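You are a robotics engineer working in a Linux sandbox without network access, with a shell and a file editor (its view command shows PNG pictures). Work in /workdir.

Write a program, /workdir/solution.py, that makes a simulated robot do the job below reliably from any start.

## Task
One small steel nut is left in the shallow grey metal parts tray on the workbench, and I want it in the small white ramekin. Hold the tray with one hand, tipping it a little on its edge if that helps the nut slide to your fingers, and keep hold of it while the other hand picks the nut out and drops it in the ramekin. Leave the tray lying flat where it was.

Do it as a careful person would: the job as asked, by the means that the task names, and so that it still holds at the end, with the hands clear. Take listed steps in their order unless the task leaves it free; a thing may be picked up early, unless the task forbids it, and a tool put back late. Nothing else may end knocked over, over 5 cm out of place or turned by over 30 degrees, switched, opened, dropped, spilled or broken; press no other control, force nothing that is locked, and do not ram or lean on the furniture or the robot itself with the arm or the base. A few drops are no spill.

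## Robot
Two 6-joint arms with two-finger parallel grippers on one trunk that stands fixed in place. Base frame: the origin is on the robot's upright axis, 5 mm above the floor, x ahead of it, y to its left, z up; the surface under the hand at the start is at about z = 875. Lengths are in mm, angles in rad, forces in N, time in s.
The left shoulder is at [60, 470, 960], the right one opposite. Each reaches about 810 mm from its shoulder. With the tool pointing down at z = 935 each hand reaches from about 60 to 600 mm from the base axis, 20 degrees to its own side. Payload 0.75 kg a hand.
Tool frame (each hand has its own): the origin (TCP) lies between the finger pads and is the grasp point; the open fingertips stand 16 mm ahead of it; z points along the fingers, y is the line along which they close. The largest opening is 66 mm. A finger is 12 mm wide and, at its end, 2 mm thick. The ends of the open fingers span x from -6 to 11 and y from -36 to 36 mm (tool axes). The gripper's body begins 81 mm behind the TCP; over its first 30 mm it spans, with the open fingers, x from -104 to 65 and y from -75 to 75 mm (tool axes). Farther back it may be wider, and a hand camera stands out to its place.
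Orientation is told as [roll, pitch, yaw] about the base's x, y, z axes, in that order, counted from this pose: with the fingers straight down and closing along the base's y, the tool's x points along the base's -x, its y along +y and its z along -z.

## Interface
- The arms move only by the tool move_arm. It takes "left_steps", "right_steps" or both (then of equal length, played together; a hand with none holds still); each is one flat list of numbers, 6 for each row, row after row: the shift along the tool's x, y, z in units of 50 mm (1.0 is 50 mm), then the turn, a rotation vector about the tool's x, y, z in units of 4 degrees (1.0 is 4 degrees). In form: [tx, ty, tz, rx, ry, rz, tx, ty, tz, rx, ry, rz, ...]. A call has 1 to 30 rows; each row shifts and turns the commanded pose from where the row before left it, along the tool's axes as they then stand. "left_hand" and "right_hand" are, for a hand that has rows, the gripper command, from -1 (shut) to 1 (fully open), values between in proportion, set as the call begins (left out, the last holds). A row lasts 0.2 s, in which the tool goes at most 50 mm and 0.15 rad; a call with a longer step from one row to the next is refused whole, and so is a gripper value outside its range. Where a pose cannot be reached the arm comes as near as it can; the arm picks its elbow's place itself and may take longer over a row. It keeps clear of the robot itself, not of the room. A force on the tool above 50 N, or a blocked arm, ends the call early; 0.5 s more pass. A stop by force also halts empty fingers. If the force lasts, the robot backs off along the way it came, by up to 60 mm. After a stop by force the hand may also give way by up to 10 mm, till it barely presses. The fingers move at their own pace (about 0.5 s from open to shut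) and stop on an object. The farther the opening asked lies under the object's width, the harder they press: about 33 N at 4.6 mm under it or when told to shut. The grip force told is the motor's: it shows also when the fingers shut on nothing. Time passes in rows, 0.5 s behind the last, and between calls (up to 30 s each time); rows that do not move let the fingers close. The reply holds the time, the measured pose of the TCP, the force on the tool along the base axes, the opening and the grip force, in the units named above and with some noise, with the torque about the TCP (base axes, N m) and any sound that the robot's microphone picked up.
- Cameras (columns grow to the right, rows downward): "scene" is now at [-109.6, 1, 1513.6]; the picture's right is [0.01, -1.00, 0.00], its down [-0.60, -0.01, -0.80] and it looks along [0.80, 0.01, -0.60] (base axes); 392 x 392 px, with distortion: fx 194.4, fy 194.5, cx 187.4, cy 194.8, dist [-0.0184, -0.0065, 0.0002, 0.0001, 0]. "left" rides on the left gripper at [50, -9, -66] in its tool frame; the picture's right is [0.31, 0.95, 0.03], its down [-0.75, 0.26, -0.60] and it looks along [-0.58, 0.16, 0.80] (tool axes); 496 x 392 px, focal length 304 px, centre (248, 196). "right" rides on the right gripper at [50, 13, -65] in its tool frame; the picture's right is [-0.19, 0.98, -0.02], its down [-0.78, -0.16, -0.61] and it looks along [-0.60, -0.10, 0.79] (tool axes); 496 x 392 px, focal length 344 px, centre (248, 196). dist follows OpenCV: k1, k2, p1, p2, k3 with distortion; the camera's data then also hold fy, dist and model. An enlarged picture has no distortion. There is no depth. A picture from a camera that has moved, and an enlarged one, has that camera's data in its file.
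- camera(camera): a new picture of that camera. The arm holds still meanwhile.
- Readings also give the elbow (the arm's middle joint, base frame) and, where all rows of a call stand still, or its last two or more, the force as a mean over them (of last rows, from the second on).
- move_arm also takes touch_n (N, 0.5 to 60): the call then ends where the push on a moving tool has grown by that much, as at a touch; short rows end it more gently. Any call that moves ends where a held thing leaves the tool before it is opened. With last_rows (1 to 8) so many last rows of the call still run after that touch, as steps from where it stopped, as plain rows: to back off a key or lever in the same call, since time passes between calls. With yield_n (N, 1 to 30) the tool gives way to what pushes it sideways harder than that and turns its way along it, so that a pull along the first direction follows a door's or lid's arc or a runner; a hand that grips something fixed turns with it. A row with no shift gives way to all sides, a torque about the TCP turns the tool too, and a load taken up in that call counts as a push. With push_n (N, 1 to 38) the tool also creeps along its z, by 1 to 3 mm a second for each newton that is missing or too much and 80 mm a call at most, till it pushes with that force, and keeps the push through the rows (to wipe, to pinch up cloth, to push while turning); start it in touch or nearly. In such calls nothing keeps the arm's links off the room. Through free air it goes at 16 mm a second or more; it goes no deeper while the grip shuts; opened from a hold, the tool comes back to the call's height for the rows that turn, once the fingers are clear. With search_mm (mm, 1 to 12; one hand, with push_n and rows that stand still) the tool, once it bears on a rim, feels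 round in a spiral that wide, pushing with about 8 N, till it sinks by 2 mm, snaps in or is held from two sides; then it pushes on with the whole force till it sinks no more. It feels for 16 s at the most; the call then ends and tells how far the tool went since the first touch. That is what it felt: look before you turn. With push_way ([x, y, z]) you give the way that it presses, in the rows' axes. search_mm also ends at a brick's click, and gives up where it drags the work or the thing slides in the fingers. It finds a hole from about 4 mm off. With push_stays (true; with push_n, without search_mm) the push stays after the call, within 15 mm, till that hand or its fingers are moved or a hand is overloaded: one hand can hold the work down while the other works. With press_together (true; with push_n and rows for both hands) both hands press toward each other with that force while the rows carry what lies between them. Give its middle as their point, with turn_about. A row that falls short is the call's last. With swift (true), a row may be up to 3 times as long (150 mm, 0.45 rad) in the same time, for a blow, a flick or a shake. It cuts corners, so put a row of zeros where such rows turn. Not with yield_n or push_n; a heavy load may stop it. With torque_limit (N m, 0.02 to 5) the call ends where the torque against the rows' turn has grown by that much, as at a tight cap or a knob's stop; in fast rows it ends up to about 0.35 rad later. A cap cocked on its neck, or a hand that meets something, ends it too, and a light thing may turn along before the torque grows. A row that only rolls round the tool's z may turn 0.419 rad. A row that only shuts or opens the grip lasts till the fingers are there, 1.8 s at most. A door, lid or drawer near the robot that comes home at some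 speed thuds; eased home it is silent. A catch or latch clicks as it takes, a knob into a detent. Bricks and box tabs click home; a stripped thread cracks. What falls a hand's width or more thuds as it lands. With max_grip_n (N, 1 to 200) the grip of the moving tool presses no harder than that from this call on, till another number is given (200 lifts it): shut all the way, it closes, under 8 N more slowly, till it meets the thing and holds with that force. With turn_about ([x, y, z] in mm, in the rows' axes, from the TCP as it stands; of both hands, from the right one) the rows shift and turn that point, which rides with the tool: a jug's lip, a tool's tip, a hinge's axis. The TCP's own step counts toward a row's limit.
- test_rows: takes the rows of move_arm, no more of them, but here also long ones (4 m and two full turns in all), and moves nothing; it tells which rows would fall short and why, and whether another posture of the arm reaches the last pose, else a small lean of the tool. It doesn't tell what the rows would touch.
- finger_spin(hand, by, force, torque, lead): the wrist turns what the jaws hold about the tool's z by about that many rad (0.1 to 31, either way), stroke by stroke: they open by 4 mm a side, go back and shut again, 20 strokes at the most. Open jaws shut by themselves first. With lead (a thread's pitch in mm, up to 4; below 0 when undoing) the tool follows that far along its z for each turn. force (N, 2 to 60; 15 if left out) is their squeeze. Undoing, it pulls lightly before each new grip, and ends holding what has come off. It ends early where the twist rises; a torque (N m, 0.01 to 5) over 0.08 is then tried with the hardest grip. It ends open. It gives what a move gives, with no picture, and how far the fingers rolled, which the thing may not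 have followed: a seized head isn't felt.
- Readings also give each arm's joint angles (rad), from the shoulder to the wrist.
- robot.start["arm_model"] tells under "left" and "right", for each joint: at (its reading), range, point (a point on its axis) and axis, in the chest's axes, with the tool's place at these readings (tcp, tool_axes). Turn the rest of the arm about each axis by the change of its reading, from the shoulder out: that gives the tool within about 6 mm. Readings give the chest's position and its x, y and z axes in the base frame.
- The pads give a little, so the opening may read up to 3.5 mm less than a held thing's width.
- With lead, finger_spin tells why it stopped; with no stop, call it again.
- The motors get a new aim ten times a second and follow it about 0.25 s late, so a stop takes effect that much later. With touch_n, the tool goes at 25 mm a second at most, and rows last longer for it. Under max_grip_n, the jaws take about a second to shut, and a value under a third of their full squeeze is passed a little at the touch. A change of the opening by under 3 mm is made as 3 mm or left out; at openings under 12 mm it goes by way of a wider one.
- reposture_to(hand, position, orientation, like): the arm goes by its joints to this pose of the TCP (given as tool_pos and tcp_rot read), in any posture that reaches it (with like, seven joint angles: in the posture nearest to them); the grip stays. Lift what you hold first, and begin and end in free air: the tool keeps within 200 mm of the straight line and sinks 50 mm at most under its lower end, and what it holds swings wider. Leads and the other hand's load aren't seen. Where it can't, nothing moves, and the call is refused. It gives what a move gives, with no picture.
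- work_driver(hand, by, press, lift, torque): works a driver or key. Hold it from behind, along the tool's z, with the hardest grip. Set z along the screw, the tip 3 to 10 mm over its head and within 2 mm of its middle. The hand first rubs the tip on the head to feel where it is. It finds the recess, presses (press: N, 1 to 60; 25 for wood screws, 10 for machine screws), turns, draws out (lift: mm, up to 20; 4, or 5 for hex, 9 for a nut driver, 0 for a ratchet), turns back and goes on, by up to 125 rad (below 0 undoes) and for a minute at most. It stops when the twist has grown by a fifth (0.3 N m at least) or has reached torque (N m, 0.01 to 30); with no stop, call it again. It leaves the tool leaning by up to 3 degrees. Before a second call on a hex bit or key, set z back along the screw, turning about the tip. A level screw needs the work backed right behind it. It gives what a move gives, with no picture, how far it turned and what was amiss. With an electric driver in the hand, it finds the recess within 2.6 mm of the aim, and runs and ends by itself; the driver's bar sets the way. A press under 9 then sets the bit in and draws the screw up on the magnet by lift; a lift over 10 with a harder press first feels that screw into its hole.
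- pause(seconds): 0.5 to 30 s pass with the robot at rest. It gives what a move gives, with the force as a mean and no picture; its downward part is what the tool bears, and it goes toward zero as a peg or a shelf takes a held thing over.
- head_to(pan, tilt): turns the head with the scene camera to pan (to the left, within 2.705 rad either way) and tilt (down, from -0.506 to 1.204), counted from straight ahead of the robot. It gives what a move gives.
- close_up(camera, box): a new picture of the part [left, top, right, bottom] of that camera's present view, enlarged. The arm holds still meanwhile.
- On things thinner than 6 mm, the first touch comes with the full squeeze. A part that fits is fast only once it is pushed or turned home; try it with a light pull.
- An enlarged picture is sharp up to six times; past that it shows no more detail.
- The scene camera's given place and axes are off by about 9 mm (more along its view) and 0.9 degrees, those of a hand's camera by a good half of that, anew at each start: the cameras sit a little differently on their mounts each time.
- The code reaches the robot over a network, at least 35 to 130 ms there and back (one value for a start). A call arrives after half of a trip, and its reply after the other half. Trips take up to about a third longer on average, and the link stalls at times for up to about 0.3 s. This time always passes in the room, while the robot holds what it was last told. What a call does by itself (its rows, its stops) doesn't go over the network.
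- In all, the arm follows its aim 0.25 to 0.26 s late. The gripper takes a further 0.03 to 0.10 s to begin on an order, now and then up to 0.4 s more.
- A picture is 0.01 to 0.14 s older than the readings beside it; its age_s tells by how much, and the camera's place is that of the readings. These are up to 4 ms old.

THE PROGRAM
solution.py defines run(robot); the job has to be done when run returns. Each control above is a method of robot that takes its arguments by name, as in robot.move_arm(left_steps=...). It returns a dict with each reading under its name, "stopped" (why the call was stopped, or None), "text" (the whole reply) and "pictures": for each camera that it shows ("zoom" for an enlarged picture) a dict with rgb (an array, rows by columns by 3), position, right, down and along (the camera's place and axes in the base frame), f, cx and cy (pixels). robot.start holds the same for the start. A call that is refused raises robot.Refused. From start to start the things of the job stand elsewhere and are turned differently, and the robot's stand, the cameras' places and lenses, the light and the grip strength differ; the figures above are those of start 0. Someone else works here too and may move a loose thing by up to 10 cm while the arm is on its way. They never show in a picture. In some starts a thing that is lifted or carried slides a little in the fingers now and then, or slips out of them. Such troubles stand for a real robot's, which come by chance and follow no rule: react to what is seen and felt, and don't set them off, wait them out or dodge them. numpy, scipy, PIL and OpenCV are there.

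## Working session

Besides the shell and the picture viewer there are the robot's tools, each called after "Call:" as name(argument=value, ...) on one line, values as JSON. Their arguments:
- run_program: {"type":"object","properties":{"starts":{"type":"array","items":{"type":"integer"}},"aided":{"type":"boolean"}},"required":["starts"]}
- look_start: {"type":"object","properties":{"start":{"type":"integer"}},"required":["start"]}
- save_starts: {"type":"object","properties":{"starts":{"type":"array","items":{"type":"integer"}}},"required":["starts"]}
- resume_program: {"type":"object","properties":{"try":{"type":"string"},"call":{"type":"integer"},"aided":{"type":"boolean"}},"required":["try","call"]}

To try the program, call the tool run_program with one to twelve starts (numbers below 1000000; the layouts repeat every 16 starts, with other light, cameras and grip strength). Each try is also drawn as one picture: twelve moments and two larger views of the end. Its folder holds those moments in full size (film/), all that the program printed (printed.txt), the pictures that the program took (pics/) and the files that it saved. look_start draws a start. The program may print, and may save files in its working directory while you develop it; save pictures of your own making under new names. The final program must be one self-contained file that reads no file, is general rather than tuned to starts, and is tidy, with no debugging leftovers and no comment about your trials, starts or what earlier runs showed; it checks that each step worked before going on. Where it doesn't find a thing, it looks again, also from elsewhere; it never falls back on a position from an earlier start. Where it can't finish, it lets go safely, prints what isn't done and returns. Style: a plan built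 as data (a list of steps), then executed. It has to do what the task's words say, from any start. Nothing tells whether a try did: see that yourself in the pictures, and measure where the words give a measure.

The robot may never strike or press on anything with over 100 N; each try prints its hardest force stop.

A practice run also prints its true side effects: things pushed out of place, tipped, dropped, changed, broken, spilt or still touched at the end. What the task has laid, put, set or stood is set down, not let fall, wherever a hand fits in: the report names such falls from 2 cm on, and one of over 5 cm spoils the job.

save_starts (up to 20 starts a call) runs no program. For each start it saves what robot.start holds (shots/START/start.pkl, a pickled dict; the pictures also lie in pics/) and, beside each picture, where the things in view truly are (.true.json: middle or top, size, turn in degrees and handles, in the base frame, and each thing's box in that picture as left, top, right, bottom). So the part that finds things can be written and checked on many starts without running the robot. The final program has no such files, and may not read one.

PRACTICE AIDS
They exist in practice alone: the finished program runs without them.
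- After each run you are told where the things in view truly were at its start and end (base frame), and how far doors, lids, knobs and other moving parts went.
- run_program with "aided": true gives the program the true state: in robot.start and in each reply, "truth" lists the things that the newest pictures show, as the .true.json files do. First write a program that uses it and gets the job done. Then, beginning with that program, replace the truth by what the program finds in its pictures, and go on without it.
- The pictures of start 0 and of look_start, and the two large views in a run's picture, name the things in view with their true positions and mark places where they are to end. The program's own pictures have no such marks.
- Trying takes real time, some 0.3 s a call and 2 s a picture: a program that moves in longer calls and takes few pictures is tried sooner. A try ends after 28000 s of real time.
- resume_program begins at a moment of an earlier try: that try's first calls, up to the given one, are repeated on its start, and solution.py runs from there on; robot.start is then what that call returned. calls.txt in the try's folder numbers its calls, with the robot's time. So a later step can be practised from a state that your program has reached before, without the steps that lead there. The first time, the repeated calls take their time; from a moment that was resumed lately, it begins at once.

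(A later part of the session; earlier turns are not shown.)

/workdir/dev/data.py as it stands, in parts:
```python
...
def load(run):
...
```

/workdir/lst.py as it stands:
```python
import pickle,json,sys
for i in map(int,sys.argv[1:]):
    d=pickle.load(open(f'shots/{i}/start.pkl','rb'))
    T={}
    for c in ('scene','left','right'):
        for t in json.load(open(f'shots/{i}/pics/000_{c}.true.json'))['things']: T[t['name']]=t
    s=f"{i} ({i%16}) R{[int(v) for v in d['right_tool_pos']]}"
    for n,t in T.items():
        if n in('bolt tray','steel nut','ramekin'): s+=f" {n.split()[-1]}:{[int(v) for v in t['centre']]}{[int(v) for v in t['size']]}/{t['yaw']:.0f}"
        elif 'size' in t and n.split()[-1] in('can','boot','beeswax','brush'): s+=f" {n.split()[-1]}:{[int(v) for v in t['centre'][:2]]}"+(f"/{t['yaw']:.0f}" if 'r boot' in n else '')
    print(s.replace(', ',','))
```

View /workdir/m.png

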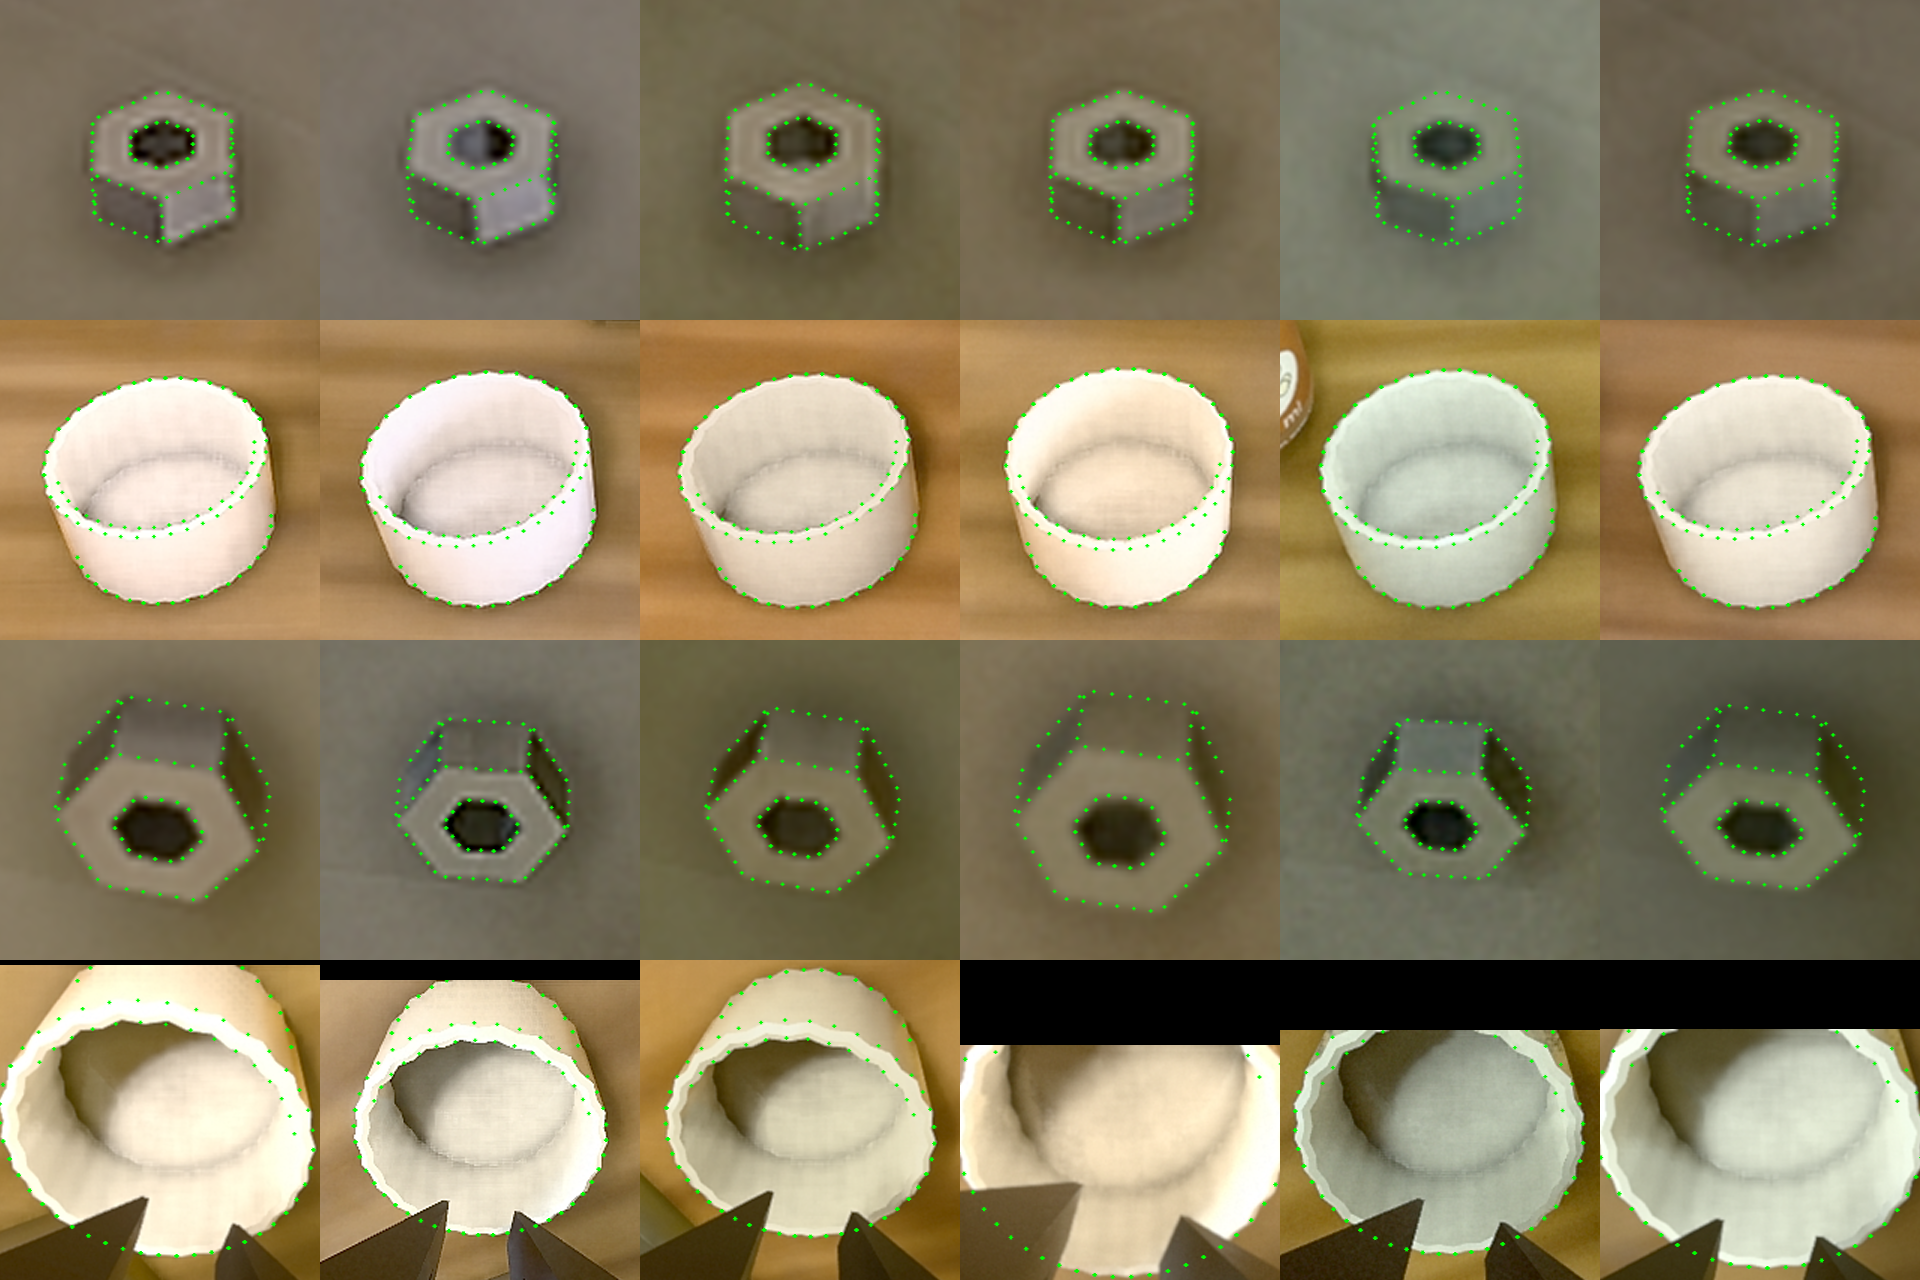

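```bash
cd /workdir && ls -la . dev runs && cat dev/vis.py
```

```text
.:
total 15820
drwxr-xr-x  7 agent agent    4096 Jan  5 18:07 .
drwxr-xr-x 22 root  root     4096 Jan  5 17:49 ..
drwxr-xr-x  2 agent agent    4096 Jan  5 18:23 dev
-rw-r--r--  1 agent agent     707 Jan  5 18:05 lst.py
-rw-r--r--  1 agent agent 2210087 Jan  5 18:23 m.png
-rw-r--r--  1 agent agent 2295461 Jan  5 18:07 m2.png
-rw-r--r--  1 agent agent 4003579 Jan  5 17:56 m_left.png
-rw-r--r--  1 agent agent 4135267 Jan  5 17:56 m_right.png
-rw-r--r--  1 agent agent 3502738 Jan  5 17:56 m_scene.png
drwxr-xr-x  2 agent agent    4096 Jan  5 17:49 pics
drwxr-xr-x  9 agent agent    4096 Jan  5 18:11 runs
drwxr-xr-x 38 agent agent    4096 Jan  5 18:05 shots
-rw-r--r--  1 agent agent    4385 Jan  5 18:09 solution.py
drwxr-xr-x  3 agent agent    4096 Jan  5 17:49 start0

dev:
total 60
drwxr-xr-x 2 agent agent  4096 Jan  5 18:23 .
drwxr-xr-x 7 agent agent  4096 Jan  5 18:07 ..
-rw-r--r-- 1 agent agent  1040 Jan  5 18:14 data.py
-rw-r--r-- 1 agent agent  2840 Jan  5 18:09 explib.py
-rw-r--r-- 1 agent agent  2165 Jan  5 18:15 fing.py
-rw-r--r-- 1 agent agent  2282 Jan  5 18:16 fing2.py
-rw-r--r-- 1 agent agent  2620 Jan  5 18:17 fing3.py
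-rw-r--r-- 1 agent agent   551 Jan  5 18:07 mont.py
-rw-r--r-- 1 agent agent  1316 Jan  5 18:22 t2.py
-rw-r--r-- 1 agent agent  3391 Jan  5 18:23 t3.py
-rw-r--r-- 1 agent agent  1199 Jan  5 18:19 tr.py
-rw-r--r-- 1 agent agent 12521 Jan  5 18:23 vis.py

runs:
total 36
drwxr-xr-x 9 agent agent 4096 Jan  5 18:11 .
drwxr-xr-x 7 agent agent 4096 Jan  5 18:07 ..
drwxr-xr-x 4 agent agent 4096 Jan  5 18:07 003_start0
drwxr-xr-x 4 agent agent 4096 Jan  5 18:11 004_start1
drwxr-xr-x 4 agent agent 4096 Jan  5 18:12 004_start10
drwxr-xr-x 4 agent agent 4096 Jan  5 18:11 004_start12
drwxr-xr-x 4 agent agent 4096 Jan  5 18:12 004_start2
drwxr-xr-x 4 agent agent 4096 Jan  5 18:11 004_start5
drwxr-xr-x 4 agent agent 4096 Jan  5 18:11 004_start8
import cv2
import numpy as np
from scipy.spatial.transform import Rotation

TOOL_DOWN = np.diag([-1.0, 1.0, -1.0])
UP = np.array([0.0, 0.0, 1.0])
TRAY_HALF = np.array([70.0, 100.0])
TRAY_HEIGHT, TRAY_SHEET, TRAY_FLOOR = 30.0, 1.4, 4.0
RAMEKIN_RIM, RAMEKIN_FOOT, RAMEKIN_BORE, RAMEKIN_HEIGHT = 41.5, 38.0, 37.0, 42.0
NUT_RADIUS, NUT_HEIGHT, NUT_HOLE = 8.7, 6.5, 0.45
BENCH_HEIGHT = 875.0
TIP = np.array([3.8, 0.0, 16.0])


def turn(degrees):
    """Rotation matrices of rotation vectors given in degrees."""
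    return Rotation.from_rotvec(degrees, degrees=True).as_matrix()


def unit(v):
    return v / (np.linalg.norm(v, axis=-1, keepdims=True) + 1e-9)


def pose(r, h):
    return np.array(r[h + '_tool_pos'], float), Rotation.from_euler('xyz', r[h + '_tcp_rot']).as_matrix() @ TOOL_DOWN


def sample(layer, pixels, border=cv2.BORDER_CONSTANT):
    spots = np.clip(pixels, -9, 9999).astype(np.float32).reshape(-1, pixels.shape[-2], 2)
    values = cv2.remap(layer, spots, None, cv2.INTER_LINEAR, borderMode=border)
    return values.reshape(pixels.shape[:-1] + layer.shape[2:])


class View:
    """One picture with its pinhole camera and the image layers that outlines are matched to."""

    def __init__(self, picture):
        self.rgb = np.ascontiguousarray(picture["rgb"])
        self.origin = np.array(picture["position"], float)
        self.axes = np.array([picture["right"], picture["down"], picture["along"]], float).T
        self.f = float(picture["f"])
        self.centre = np.array([picture["cx"], picture["cy"]]) - 0.5
        self.open = np.ones(self.rgb.shape[:2], np.float32)
        self.log = np.log(cv2.GaussianBlur(self.rgb.astype(np.float32), (0, 0), 0.8) + 15)
        self.layers = {}

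    def project(self, points):
        local = ((points - self.origin).reshape(-1, 3) @ self.axes).reshape(points.shape)
        return self.centre + self.f * local[..., :2] / np.maximum(local[..., 2:], 1e-3)

    def lay(self, shapes):
        """The middles and normals, in pixels, of strokes in space."""
        ends = self.project(shapes).astype(np.float32)
        along = unit(ends[:, :, 1] - ends[:, :, 0])
        return (ends[:, :, 0] + ends[:, :, 1]) / 2, np.stack([along[..., 1], -along[..., 0]], -1)

    def shows(self, points):
        return sample(self.open, self.project(points)) > 0.5

    def layer(self, kind, blur):
        if (kind, blur) not in self.layers:
            if blur:
                gain = float(np.hypot(1, blur)) if kind == "edges" else 1.0
                made = gain * cv2.GaussianBlur(self.layer(kind, 0), (0, 0), blur)
            elif kind == "light":
                made = 3 * self.log.mean(2)
            elif kind == "warm":
                made = 3 * (self.log[..., 0] - self.log[..., 2])
            else:
                gx, gy = cv2.Sobel(self.log, -1, 1, 0) / 8, cv2.Sobel(self.log, -1, 0, 1) / 8
                xx, yy, xy = (gx * gx).mean(2), (gy * gy).mean(2), (gx * gy).mean(2)
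                scale = cv2.dilate(xx + yy, np.ones((3, 3))) + 0.02 ** 2 + 4 * np.median(xx + yy)
                made = np.dstack([xx - yy, 2 * xy]) * (self.open / scale)[..., None]
            self.layers[kind, blur] = made
        return self.layers[kind, blur]

    def match(self, kind, spots, normals, blur):
        """How well an edge with that normal fits at each spot: any edge, or a rise of the named layer."""
        if kind == "edges":
            z = sample(self.layer(kind, blur), spots)
            return z[..., 0] * (normals[..., 0] ** 2 - normals[..., 1] ** 2) + z[..., 1] * 2 * normals.prod(-1)
        reach = blur + 0.7
        ahead, behind = (sample(self.layer(kind, blur), spots + s * normals, cv2.BORDER_REPLICATE) for s in (reach, -reach))
        return np.tanh(ahead - behind) * sample(self.open, spots)


def strokes(corners, length):
    """A polyline cut into short strokes, as an array of pairs of ends."""
    corners = np.array(corners, float)
    points = [corners[:1]]
    for a, b in zip(corners[:-1], corners[1:]):
        points.append(np.linspace(a, b, max(1, round(np.linalg.norm(b - a) / length)) + 1)[1:])
    points = np.concatenate(points)
    return np.stack([points[:-1], points[1:]], 1)


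def align(view, outline, parts, spread, blurs, crowd=40, rounds=2, seed=0):
    """Finds the parameters, near zero by their spread, for which an outline lies best on the picture.

    outline(parameters) gives strokes in space; parts pairs each image layer with a slice of those strokes.
    Many guesses slide onto the nearest edges at once; each round starts anew around the best so far.
    """
    random, spread = np.random.default_rng(seed), np.array(spread, float)
    eye, offsets = np.eye(len(spread)), np.arange(-3.0, 4.0)[:, None, None]

    def laid(guesses):
        return view.lay(outline(guesses * spread))

    def matches(spots, normals, blur):
        return np.concatenate([view.match(kind, spots[..., part, :], normals[:, part], blur) for kind, part in parts], -1)

    def slide(guesses, blur):
        spots, normals = laid(guesses)
        fits = np.maximum(matches(spots + (blur * offsets)[..., None] * normals, normals, blur), 1e-3)
        votes = (fits * np.exp(-offsets ** 2 / 18)) ** 4
        gap = blur * (votes * offsets).sum(0) / votes.sum(0)
        slope = np.stack([((laid(guesses + 0.05 * e)[0] - spots) * normals).sum(-1) / 0.05 for e in eye], -1)
        step = np.zeros_like(guesses)
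        for _ in range(3):
            miss = gap - (slope @ step[..., None])[..., 0]
            weighted = (slope * (fits.max(0) * (fits.max(0) > 0.02) / (blur ** 2 + miss ** 2))[..., None]).transpose(0, 2, 1)
            stiffness = weighted @ slope
            step = np.linalg.solve(stiffness + eye, weighted @ gap[..., None] - guesses[..., None])[..., 0]
        return guesses + step, stiffness

    def scores(guesses, blur):
        spots, normals = laid(guesses)
        shown = sample(view.open, spots).sum(1)
        return matches(spots, normals, blur).sum(1) / (0.7 * shown + 0.3 * spots.shape[1])

    best, cov = np.zeros(len(spread)), eye
    for _ in range(rounds):
        guesses = random.multivariate_normal(best, cov, crowd)
        for blur in blurs:
            guesses = np.r_[guesses, [best]]
            for _ in range(3):
                guesses, stiffness = slide(guesses, blur)
            order = np.argsort(0.001 * (guesses ** 2).sum(1) - scores(guesses, min(blur, 2)))[:len(guesses) // 2]
            guesses, stiffness = guesses[order], stiffness[order]
        best, cov = guesses[0], np.linalg.inv(stiffness[0] / 20000 + eye)
    return best * spread, float(scores(best[None], blurs[-1])[0])


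def finger_outline(side, opening, length):
    y = opening / 2
    line = np.array([[8.7 + 0.204 * length, y + 2.1 + 0.431 * length, 16 - length], [8.7, y + 2.1, 16], [8.7, y, 16],
                     [-1.1, y, 16], [-1.1 - 0.54 * length, y + 0.147 * length, 16 - 1.5 * length]])
    return (line * [1, side, 1])[::-side]


def fit_fingers(view, position, rotation, opening):
    outline = np.concatenate([strokes(finger_outline(side, opening, 30), 2) for side in (-1, 1)])

    return align(view, lambda shifts: (outline + shifts[:, None, None]) @ rotation.T + position,
                 [("light", slice(None))], [4.5, 3, 5.5], (8, 4, 2, 1))


def tray_model(eye, length=7.0):
    """The tray's edges as an eye sees them, in the tray's own frame; it is greyer than the wood round its rim."""
    signs = np.array([[-1, -1], [-1, 1], [1, 1], [1, -1], [-1, -1]])

    def ring(inset, z):
        return np.c_[signs * (TRAY_HALF - inset), np.full(5, z)]

    top, foot = ring(0, TRAY_HEIGHT), ring(0, 0)
    lip, floor = ring(TRAY_SHEET, TRAY_HEIGHT), ring(TRAY_SHEET, TRAY_SHEET)
    inner = np.concatenate([strokes(floor, length)] + [strokes([floor[k], lip[k]], length) for k in range(4)])
    start = inner.mean(1)
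    at_rim = start + (eye - start) * ((TRAY_HEIGHT - start[:, 2]) / (eye[2] - start[:, 2]))[:, None]
    edges = [strokes(top, length), strokes(lip, length), inner[(abs(at_rim[:, :2]) < TRAY_HALF - TRAY_SHEET).all(1)]]
    for k in range(4):
        if (eye - top[k])[:2] @ (signs[k] + signs[k + 1]) > 0:
            edges.append(strokes([top[k], foot[k], foot[k + 1], top[k + 1]], length))
    return {"edges": np.concatenate(edges), "warm": strokes(top, length)}


def circle(radius, z, sides):
    angles = np.linspace(0, -2 * np.pi, sides + 1)
    return np.c_[radius * np.cos(angles), radius * np.sin(angles), np.full(sides + 1, z)]


def facing(sides, eye):
    middles = sides.mean(1)[:, :2]
    return ((eye[:2] - middles) * middles).sum(1) > 0


def ramekin_model(eye, length=6.0):
    """The ramekin's outline; it is lighter and greyer than what lies round it."""
    count = round(2 * np.pi * RAMEKIN_RIM / length)
    rim, foot, bore = (strokes(circle(radius, z, count), np.inf) for radius, z in
                       ((RAMEKIN_RIM, RAMEKIN_HEIGHT), (RAMEKIN_FOOT, 0), (RAMEKIN_BORE, RAMEKIN_HEIGHT)))
    near = facing(rim, eye)
    outline = np.concatenate([rim[~near], foot[near]])
    return {"warm": outline, "light": np.concatenate([outline[:, ::-1], bore[near]]), "edges": rim}


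def nut_model(eye, length=1.5):
    """A hexagon nut lying flat, with a corner along its x; its hole is darker than its top."""
    top, foot = circle(NUT_RADIUS, NUT_HEIGHT, 6), circle(NUT_RADIUS, 0, 6)
    hole, lower = strokes(circle(NUT_HOLE * NUT_RADIUS, NUT_HEIGHT, 6), length), strokes(foot, length)
    near = facing(strokes(foot, np.inf), eye)
    uprights = [strokes([top[k], foot[k]], length) for k in range(6) if near[k] or near[k - 1]]
    return {"edges": np.concatenate([strokes(top, length), hole, lower[facing(lower, eye)]] + uprights), "light": hole}


def joined(model):
    """A model's strokes in one array, with the slice that belongs to each image layer."""
    cuts = np.cumsum([0] + [len(part) for part in model.values()])
    return np.concatenate(list(model.values())), list(zip(model, map(slice, cuts, cuts[1:])))


def fit_model(view, model, place, axes, pivot, spread, blurs=(4, 2, 1), **effort):
    """Shifts a modelled thing, and turns and scales it about a pivot, until it lies on the picture."""
    shape, parts = joined(model(axes.T @ (view.origin - place)))
    points = shape.reshape(-1, 3) @ axes.T + place - pivot

    def outline(p):
        moved = points @ (turn(-p[:, 3:6]) * (1 + p[:, 6, None, None])) + (pivot + p[:, :3])[:, None]
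        return moved.reshape(len(p), -1, 2, 3)

    best, value = align(view, outline, parts, spread, blurs, **effort)
    spin, size = turn(best[3:6]), 1 + best[6]
    return pivot + size * spin @ (place - pivot) + best[:3], spin @ axes, size, value


def scan(view, model, length, places, yaws, blur, apart, count=4):
    """The few places and turns, out of many, at which a model fits the picture best."""
    places = places[view.shows(places)]
    if not len(places):
        return []
    table = []
    for axes in yaws:
        shape, parts = joined(model(axes.T @ (view.origin - places.mean(0)), length))
        spots, normals = view.lay(shape @ axes.T + places[:, None, None])
        table.append(np.mean([view.match(kind, spots[:, part], normals[:, part], blur).mean(1) for kind, part in parts], 0))
    scores, turns, found = np.max(table, 0), np.argmax(table, 0), []
    for _ in range(count):
        k = scores.argmax()
        found.append((places[k], yaws[turns[k]], scores[k]))
        scores[np.linalg.norm(places - places[k], axis=1) < apart] = -9
    return found


def grid(half_x, half_y, step):
    xs, ys = np.arange(-half_x, half_x + step / 2, step), np.arange(-half_y, half_y + step / 2, step)
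    return np.stack(np.meshgrid(xs, ys, [0.0], indexing="ij"), -1).reshape(-1, 3)


def yawed(degrees):
    return turn(np.multiply.outer(degrees, UP))


def draw(view,ends,k=2,col=(0,255,0),im=None,gamma=0.7):
    if im is None: im=cv2.resize(((view.rgb/255.)**gamma*255).astype(np.uint8),None,fx=k,fy=k,interpolation=cv2.INTER_CUBIC)
    for e in ends:
        m=(e.mean(0)+0.5)*k-0.5
        if np.abs(m).max()<3000: cv2.circle(im,tuple((m*16).astype(int)),20,col,-1,cv2.LINE_AA,4)
    return im
def handview(d,off):
    h=d['cam']; v=View(d['pic']); p,R=pose(d['read'],h); v.origin=v.origin-R@off; w=d['read'][h+'_grip_width']
    for s in(-1,1):
        o=finger_outline(s,w,55); o=np.r_[o,[[-30,s*90,-66],[15,s*90,-45]]]
        cv2.fillPoly(v.open,[v.project(o@R.T+p).astype(np.int32)],0)
    v.open=cv2.erode(v.open,np.ones((9,9)))
    return v,p,R
```

```bash
cd /workdir && cat dev/explib.py && cat solution.py && cat dev/t3.py && cat dev/data.py && cat dev/mont.py
```

```text
import numpy as np, pickle, os, time
from scipy.spatial.transform import Rotation as Rot
R0=np.diag([-1.,1,-1])
def pose(r,h):
    return np.array(r[h+'_tool_pos'],float), Rot.from_euler('xyz',r[h+'_tcp_rot']).as_matrix()@R0
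def rows(p0,Ra,p1,Rb,step=40,ang=0.13,n=None):
    rv=Rot.from_matrix(Ra.T@Rb).as_rotvec()
    n=n or int(max(1,np.ceil(np.linalg.norm(p1-p0)/step),np.ceil(np.linalg.norm(rv)/ang)))
    out=[];R=Ra
    for i in range(n):
        out.append(list(R.T@(p1-p0)/n/50)+list(np.degrees(rv/n)/4))
        R=R@Rot.from_rotvec(rv/n).as_matrix()
    return out
def ori(yaw,tilt=0,spin=0):
    return Rot.from_euler('z',yaw,degrees=True).as_matrix()@Rot.from_euler('y',-tilt,degrees=True).as_matrix()@R0@Rot.from_euler('z',spin,degrees=True).as_matrix()
class X:
    def __init__(s,robot):
        s.r=robot; s.last=robot.start; s.log=[('start',{},robot.start)]
        s.cmd={h:pose(robot.start,h) for h in('left','right')}
    def call(s,name,tag='',**k):
        r=getattr(s.r,name)(**k); s.log.append((name+':'+tag,k,r))
        if 'left_tool_pos' in r: s.last=r
        return r
    def rep(s,h,tag=''):
        p,R=pose(s.last,h);c,C=s.cmd[h];r=s.last
        print(tag,h,'t',r['t'],'p',p.round(1),'err',(p-c).round(1),np.degrees(Rot.from_matrix(R@C.T).as_rotvec()).round(1),'F',r[h+'_force'],'M',r[h+'_moment'],'w',r[h+'_grip_width'],r[h+'_grip_force'],r['stopped'])
    def go(s,h,p,R=None,grip=None,step=40,pad=0,**k):
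        p=np.array(p,float); R=s.cmd[h][1] if R is None else R
        rr=rows(*s.cmd[h],p,R,step=step)+[[0]*6]*pad
        for i in range(0,len(rr),30):
            a={h+'_steps':[float(v) for row in rr[i:i+30] for v in row]}
            if grip is not None: a[h+'_hand']=grip
            r=s.call('move_arm',**a,**k)
        s.cmd[h]=(p,R); s.rep(h); return r
    def save(s):
        pickle.dump(s.log,open('log.pkl','wb'))
def proj(c,P):
    d=P-c['position']; z=d@c['along']
    return c['cx']+c['f']*(d@c['right'])/z, c['cy']+c['f']*(d@c['down'])/z
SH={'left':np.array([60,470,960.]),'right':np.array([60,-470,960.])}
def polar(h,az,r,z): return np.array([60+r*np.cos(np.radians(az)),SH[h][1]+r*np.sin(np.radians(az)),z])
def azim(h,p): return np.degrees(np.arctan2(p[1]-SH[h][1],p[0]-60))
def park(x,h):
    a=azim(h,x.cmd[h][0]); b=-55 if h=='left' else 55
    x.go(h,polar(h,a,300,1350),ori(a,55))
    n=int(abs(b-a)//30)+1
    for t in np.linspace(a,b,n+1)[1:]: x.go(h,polar(h,t,300,1350),ori(t,55))
def thing(r,n):
    T=r['truth']; T=T['things'] if isinstance(T,dict) else T
    for t in T:
        if t['name']==n: return t
def zoom(x,sc,P,half,tag):
    u,v=proj(sc,np.array(P,float)); k=half*sc['f']/((P-sc['position'])@sc['along'])
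    return x.call('close_up',tag,camera='scene',box=[int(u-k),int(v-k),int(u+k),int(v+k)])
def wdist(h,p,R): return np.linalg.norm(p-200*R[:,2]-SH[h])
import numpy as np, pickle, os, time
from scipy.spatial.transform import Rotation as Rot
R0=np.diag([-1.,1,-1])
def pose(r,h):
    return np.array(r[h+'_tool_pos'],float), Rot.from_euler('xyz',r[h+'_tcp_rot']).as_matrix()@R0
def rows(p0,Ra,p1,Rb,step=40,ang=0.13,n=None):
    rv=Rot.from_matrix(Ra.T@Rb).as_rotvec()
    n=n or int(max(1,np.ceil(np.linalg.norm(p1-p0)/step),np.ceil(np.linalg.norm(rv)/ang)))
    out=[];R=Ra
    for i in range(n):
        out.append(list(R.T@(p1-p0)/n/50)+list(np.degrees(rv/n)/4))
        R=R@Rot.from_rotvec(rv/n).as_matrix()
    return out
def ori(yaw,tilt=0,spin=0):
    return Rot.from_euler('z',yaw,degrees=True).as_matrix()@Rot.from_euler('y',-tilt,degrees=True).as_matrix()@R0@Rot.from_euler('z',spin,degrees=True).as_matrix()
class X:
    def __init__(s,robot):
        s.r=robot; s.last=robot.start; s.log=[('start',{},robot.start)]
        s.cmd={h:pose(robot.start,h) for h in('left','right')}
    def call(s,name,tag='',**k):
        r=getattr(s.r,name)(**k); s.log.append((name+':'+tag,k,r))
        if 'left_tool_pos' in r: s.last=r
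        return r
    def rep(s,h,tag=''):
        p,R=pose(s.last,h);c,C=s.cmd[h];r=s.last
        print(tag,h,'t',r['t'],'p',p.round(1),'err',(p-c).round(1),np.degrees(Rot.from_matrix(R@C.T).as_rotvec()).round(1),'F',r[h+'_force'],'M',r[h+'_moment'],'w',r[h+'_grip_width'],r[h+'_grip_force'],r['stopped'])
    def go(s,h,p,R=None,grip=None,step=40,pad=0,**k):
        p=np.array(p,float); R=s.cmd[h][1] if R is None else R
        rr=rows(*s.cmd[h],p,R,step=step)+[[0]*6]*pad
        for i in range(0,len(rr),30):
            a={h+'_steps':[float(v) for row in rr[i:i+30] for v in row]}
            if grip is not None: a[h+'_hand']=grip
            r=s.call('move_arm',**a,**k)
        s.cmd[h]=(p,R); s.rep(h); return r
    def save(s):
        pickle.dump(s.log,open('log.pkl','wb'))
def proj(c,P):
    d=P-c['position']; z=d@c['along']
    return c['cx']+c['f']*(d@c['right'])/z, c['cy']+c['f']*(d@c['down'])/z
SH={'left':np.array([60,470,960.]),'right':np.array([60,-470,960.])}
def polar(h,az,r,z): return np.array([60+r*np.cos(np.radians(az)),SH[h][1]+r*np.sin(np.radians(az)),z])
def azim(h,p): return np.degrees(np.arctan2(p[1]-SH[h][1],p[0]-60))
def park(x,h):
    a=azim(h,x.cmd[h][0]); b=-55 if h=='left' else 55
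    x.go(h,polar(h,a,300,1350),ori(a,55))
    n=int(abs(b-a)//30)+1
    for t in np.linspace(a,b,n+1)[1:]: x.go(h,polar(h,t,300,1350),ori(t,55))
def thing(r,n):
    T=r['truth']; T=T['things'] if isinstance(T,dict) else T
    for t in T:
        if t['name']==n: return t
def zoom(x,sc,P,half,tag):
    u,v=proj(sc,np.array(P,float)); k=half*sc['f']/((P-sc['position'])@sc['along'])
    return x.call('close_up',tag,camera='scene',box=[int(u-k),int(v-k),int(u+k),int(v+k)])
def wdist(h,p,R): return np.linalg.norm(p-200*R[:,2]-SH[h])
def run(robot):
    x=X(robot)
    try:
        park(x,'right'); park(x,'left')
        r=x.call('head_to',pan=0.0,tilt=0.8)
        r=x.call('camera','scene',camera='scene'); sc=r['pictures']['scene']
        tray=thing(r,'bolt tray'); ram=thing(r,'ramekin')
        c=np.array(tray['centre']); rc=np.array(ram['centre'])
        zoom(x,sc,np.array([480,0,880.]),480,'wide')
        zoom(x,sc,c,160,'tray'); zoom(x,sc,rc,150,'ram')
        x.call('camera','park',camera='left'); x.call('camera','park',camera='right')
        ty=tray['yaw']+90
        T=Rot.from_euler('z',ty,degrees=True).as_matrix()
        def hover(h,aim,az,lean,back,tag,up=0,grip=1):
            R=ori(az,lean); p=aim-R[:,2]*back+[0,0,up]
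            d=SH[h]-p; d[2]=0; d/=np.linalg.norm(d)
            while wdist(h,p,R)>585: p=p+d*3
            x.go(h,p,R,grip=grip,pad=2); x.call('camera',tag,camera=h)
        g=c+T@[-70,-60,15]
        hover('right',c,40,15,160,'tray',up=0)
        hover('right',g,90+ty,20,110,'wall')
        hover('right',g,90+ty,20,70,'wall')
        hover('right',g,90+ty,20,40,'wall')
        hover('right',g,90+ty,20,110,'wall')
        hover('right',c,40,15,200,'tray')
        park(x,'right')
        n=c+T@[0,30,-8]
        hover('left',n,-40,25,200,'nut')
        hover('left',n,-40,25,140,'nut')
        hover('left',n,-40,25,90,'nut')
        hover('left',n,-40,25,90,'nut',grip=0.1)
        zoom(x,sc,c,160,'tray+hand')
        hover('left',rc,-45,15,140,'ram')
        hover('left',rc,-45,15,80,'ram',grip=-0.5)
    finally: x.save()
import vis,time
from vis import *; from data import *
np.set_printoptions(suppress=True,precision=2)
ims=[];RC=[];NC=[]
def ov(v,model,pl,fr,sz,half,k):
    e=v.project(joined(model(fr.T@(v.origin-pl)))[0]*sz@fr.T+pl); im=draw(v,e,k=k); c=(e.mean((0,1))*k).astype(int)
    im=np.pad(im,((half,half),(half,half),(0,0))); return im[c[1]:c[1]+2*half,c[0]:c[0]+2*half]
for i in (1,2,5,8,10,12):
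    D=load(f'004_start{i}'); tr=D[-1]['truth']; t=tr['bolt tray']; c=np.array(t['centre'])-[0,0,15]; T=turn([0,0,t['yaw']+90]); rc=np.array(tr['ramekin']['centre'])-[0,0,21]
    v=View(D[4]['pic']); t0=time.time()
    A=scan(v,tray_model,25,grid(280,450,10)+[500,0,875],yawed(np.arange(-90,90,15)),3,80)
    B=scan(v,ramekin_model,15,grid(280,450,7)+[500,0,875],yawed([0]),2,60)
    print(i,'tray',A[0][0]-c,np.array([a[2] for a in A]),'ram',B[0][0]-rc,np.array([a[2] for a in B]),round(time.time()-t0,1))
    v=View(D[5]['pic']); pl,fr,sz,s=fit_model(v,tray_model,A[0][0],A[0][1],A[0][0],[12,12,10,1,1,6,0])
    N=scan(v,nut_model,4,grid(62,92,1.5)@fr.T+pl+[0,0,4],yawed([0,20,40]),1,15)
    n=[fit_model(v,nut_model,a[0],a[1],a[0],[1.5,1.5,0,0,0,15,.06],(1,.6),crowd=20,rounds=1) for a in N]
    print('   tray',pl-c,Rotation.from_matrix(fr@T.T).as_rotvec(degrees=True),round(s,2),'nut',fr.T@(n[0][0]-pl),round(np.degrees(np.arctan2(*(fr.T@n[0][1])[1::-1,0]))%60),round(n[0][2]*17.4,1),tr['steel nut']['size'][0],np.array([a[3] for a in n]))
    ims.append(ov(v,nut_model,*n[0][:3],160,8))
    v=View(D[6]['pic']); pl,fr,sz,s=fit_model(v,ramekin_model,B[0][0],np.eye(3),B[0][0],[12,12,10,0,0,0,0]);print('   ram',pl-rc,round(s,2)); RC.append((v,pl,fr))
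    ims.append(ov(v,ramekin_model,pl,fr,sz,160,2))
    d=D[2]; off,_=fit_fingers(View(d['pic']),*pose(d['read'],'left'),66)
    d=D[7]; print('   f',off,_,fit_fingers(View(d['pic']),*pose(d['read'],'left'),66))
    v,p,R=handview(D[17],off); pl,fr,sz,s=fit_model(v,tray_model,c,T,p,[14,14,10,3,3,3.5,0])
    N=scan(v,nut_model,4,grid(62,92,1.5)@fr.T+pl+4*fr[:,2],fr@yawed([0,20,40]),2,15)
    n=[fit_model(v,nut_model,a[0],a[1],a[0],[1.5,1.5,0,0,0,15,.06],(2,1),crowd=20,rounds=1) for a in N]
    print('   hand nut',fr.T@(n[0][0]-pl),round(np.degrees(np.arctan2(*(fr.T@n[0][1])[1::-1,0]))%60),round(n[0][2]*17.4,1),np.array([a[3] for a in n]))
    ims.append(ov(v,nut_model,*n[0][:3],160,6)); NC.append((v,)+n[0][:2])
    E=fr@T.T
    v,p,R=handview(D[21],off); pl,fr,sz,s=fit_model(v,ramekin_model,p+E@(rc-p),E,rc,[10,10,10,0,0,0,0],(8,4,2,1));print('   hand ram',p+E.T@(pl-p)-rc,round(s,2));RC.append((v,pl,fr))
    ims.append(ov(v,ramekin_model,pl,fr,sz,160,1.5))
sheet([ims[4*c+r] for r in range(4) for c in range(6)],6)
for name,vals in(('RAMEKIN_FOOT',(34,36,37,38,39,40,42)),('RAMEKIN_BORE',(35,36,37,38,39)),('RAMEKIN_RIM',(40,41,42))):
    sc=[]
    for x in vals:
        setattr(vis,name,x); sc.append(np.mean([fit_model(v,ramekin_model,pl,fr,pl,[3,3,3,0,0,0,0],(2,1),crowd=8,rounds=1)[3] for v,pl,fr in RC]))
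    setattr(vis,name,vals[np.argmax(sc)]); print(name,vals,np.round(sc,3).tolist())
for name,vals in(('NUT_HOLE',(.35,.4,.45,.5)),('NUT_HEIGHT',(5.5,6,6.5,7,7.5))):
    sc=[]
    for x in vals:
        setattr(vis,name,x); sc.append(np.mean([fit_model(v,nut_model,pl,fr,pl,[1,1,0,0,0,5,.06],(2,1),crowd=8,rounds=1)[3] for v,pl,fr in NC]))
    setattr(vis,name,vals[np.argmax(sc)]); print(name,vals,np.round(sc,3).tolist())
import pickle,glob,numpy as np,cv2
def load(run):
    log=pickle.load(open(f'/workdir/runs/{run}/log.pkl','rb'))
    out=[];last=None;truth={}
    for tag,k,r in log:
        if 'left_tool_pos' in r: last=r
        T=r.get('truth') or []
        if isinstance(T,dict): T=T['things']
        truth=dict(truth); truth.update({t['name']:t for t in T})
        for n,p in r.get('pictures',{}).items():
            out.append(dict(tag=tag,cam=k.get('camera',n),zoom=n=='zoom',pic=p,read=last,truth=truth,run=run))
    return out
def sheet(ims,cols,name='/workdir/m.png',sc=1):
    ims=[cv2.cvtColor(i,cv2.COLOR_GRAY2RGB) if i.ndim==2 else i for i in ims]
    if sc!=1: ims=[cv2.resize(i,None,fx=sc,fy=sc,interpolation=cv2.INTER_AREA if sc<1 else cv2.INTER_CUBIC) for i in ims]
    w=max(i.shape[1] for i in ims);h=max(i.shape[0] for i in ims)
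    W=np.zeros((h*((len(ims)+cols-1)//cols),w*cols,3),np.uint8)
    for k,i in enumerate(ims): W[(k//cols)*h:(k//cols)*h+i.shape[0],(k%cols)*w:(k%cols)*w+i.shape[1]]=i
    cv2.imwrite(name,W[...,::-1])
import sys
from PIL import Image, ImageDraw
out=sys.argv[1]; cols=int(sys.argv[2]); sc=float(sys.argv[3]); fs=sys.argv[4:]
ims=[Image.open(f).convert('RGB') for f in fs]
w=int(max(i.width for i in ims)*sc);h=int(max(i.height for i in ims)*sc)
W=Image.new('RGB',(w*cols,h*((len(ims)+cols-1)//cols)))
for k,(f,i) in enumerate(zip(fs,ims)):
    i=i.resize((int(i.width*sc),int(i.height*sc)),Image.LANCZOS); ImageDraw.Draw(i).text((3,3),f.replace('runs/','').replace('pics/','')[-34:],fill=(255,255,0))
    W.paste(i,((k%cols)*w,(k//cols)*h))
W.save(out)
```

View /workdir/start0/pics/000_scene.png

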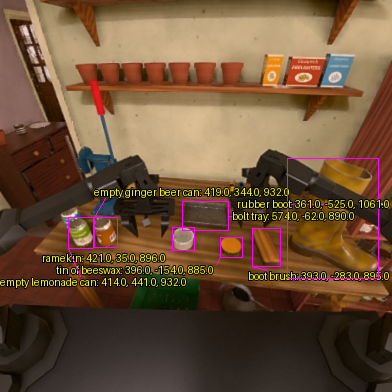

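```bash
cd /workdir && python lst.py 0 4 5 && ls runs/004_start5 runs/004_start5/film && python -c "
import pickle
d=pickle.load(open('shots/0/start.pkl','rb'))
print(d['arm_model'])
"
```

```text
0 (0) R[306,-177,1103] tray:[574,-62,890][200,140,30]/-97 nut:[578,-32,882][18,16,7]/-97 ramekin:[421,35,896][84,84,42]/176 beeswax:[396,-154] brush:[393,-283] can:[419,344] boot:[361,-525]/-112 can:[414,441]
4 (4) R[291,-201,1126] tray:[613,-165,890][200,140,30]/-96 nut:[616,-135,882][18,16,7]/-96 ramekin:[517,50,896][84,84,42]/38 beeswax:[445,-300] can:[521,198] brush:[426,-405] can:[491,323] boot:[411,-609]/-115
5 (5) R[284,-59,1102] tray:[489,9,891][200,140,30]/-90 nut:[489,39,883][17,15,7]/-90 ramekin:[418,208,897][84,84,42]/-168 can:[340,343] beeswax:[330,-112] brush:[342,-242] can:[261,451] can:[356,558] boot:[366,-479]/-63
runs/004_start5:
calls.txt
film
film.png
log.pkl
pics
printed.txt
solution.py

runs/004_start5/film:
00_0s.png
01_6s.png
02_6s.png
03_8s.png
04_15s.png
05_15s.png
06_21s.png
07_21s.png
08_27s.png
09_34s.png
10_34s.png
11_36s.png
{'left': {'at': [1.04388, 0.19967, 0.0, 1.16728, -0.00192, 1.7853, 1.04336], 'range': [[-3.05433, 3.05433], [-1.81514, 1.22173], [0.0, 0.0], [0.03491, 3.10669], [-3.05433, 3.05433], [-1.8326, 2.19911], [-3.05433, 3.05433]], 'point': [[60.0, 470.0, -48.0], [60.0, 470.0, 0.0], [60.0, 470.0, 0.0], [119.3, 368.1, 282.2], [217.8, 198.8, 322.7], [267.0, 114.2, 343.0], [266.7, 115.2, 238.2]], 'axis': [[0.0, 0.0, -1.0], [0.8643, 0.5029, 0.0], [0.0, 0.0, 0.0], [0.8643, 0.5029, 0.0], [-0.4925, 0.8464, -0.2025], [0.8641, 0.5033, 0.0019], [0.0037, -0.01, 0.9999]], 'slides': [False, False, False, False, False, False, False], 'tcp': [266.4, 116.2, 143.2], 'tool_axes': [[-1.0, -0.0008, 0.0029], [-0.0007, 1.0, 0.01], [-0.0029, 0.01, -0.9999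]]}, 'right': {'at': [0.87074, 0.10088, 0.0, 1.30027, 0.00244, 1.75266, 0.86778], 'range': [[-3.05433, 3.05433], [-1.81514, 1.22173], [0.0, 0.0], [0.03491, 3.10669], [-3.05433, 3.05433], [-1.8326, 2.19911], [-3.05433, 3.05433]], 'point': [[60.0, -470.0, -48.1], [60.0, -470.0, 0.0], [60.0, -470.0, 0.0], [117.7, -401.6, 292.5], [244.7, -250.8, 326.2], [308.2, -175.4, 343.1], [307.2, -176.3, 238.3]], 'axis': [[0.0, 0.0, 1.0], [-0.7648, 0.6443, 0.0], [0.0, 0.0, 0.0], [-0.7648, 0.6443, 0.0], [0.6351, 0.7538, 0.1687], [-0.765, 0.644, 0.0024], [-0.0097, -0.0079, -0.9999]], 'slides': [False, False, False, False, False, False, False], 'tcp': [306.3, -177.0, 143.4], 'tool_axes': [[-1.0, -0.0024, 0.009], [-0.0025, 1.0, -0.0078], [-0.0089, -0.0079, -0.9999]]}}
```

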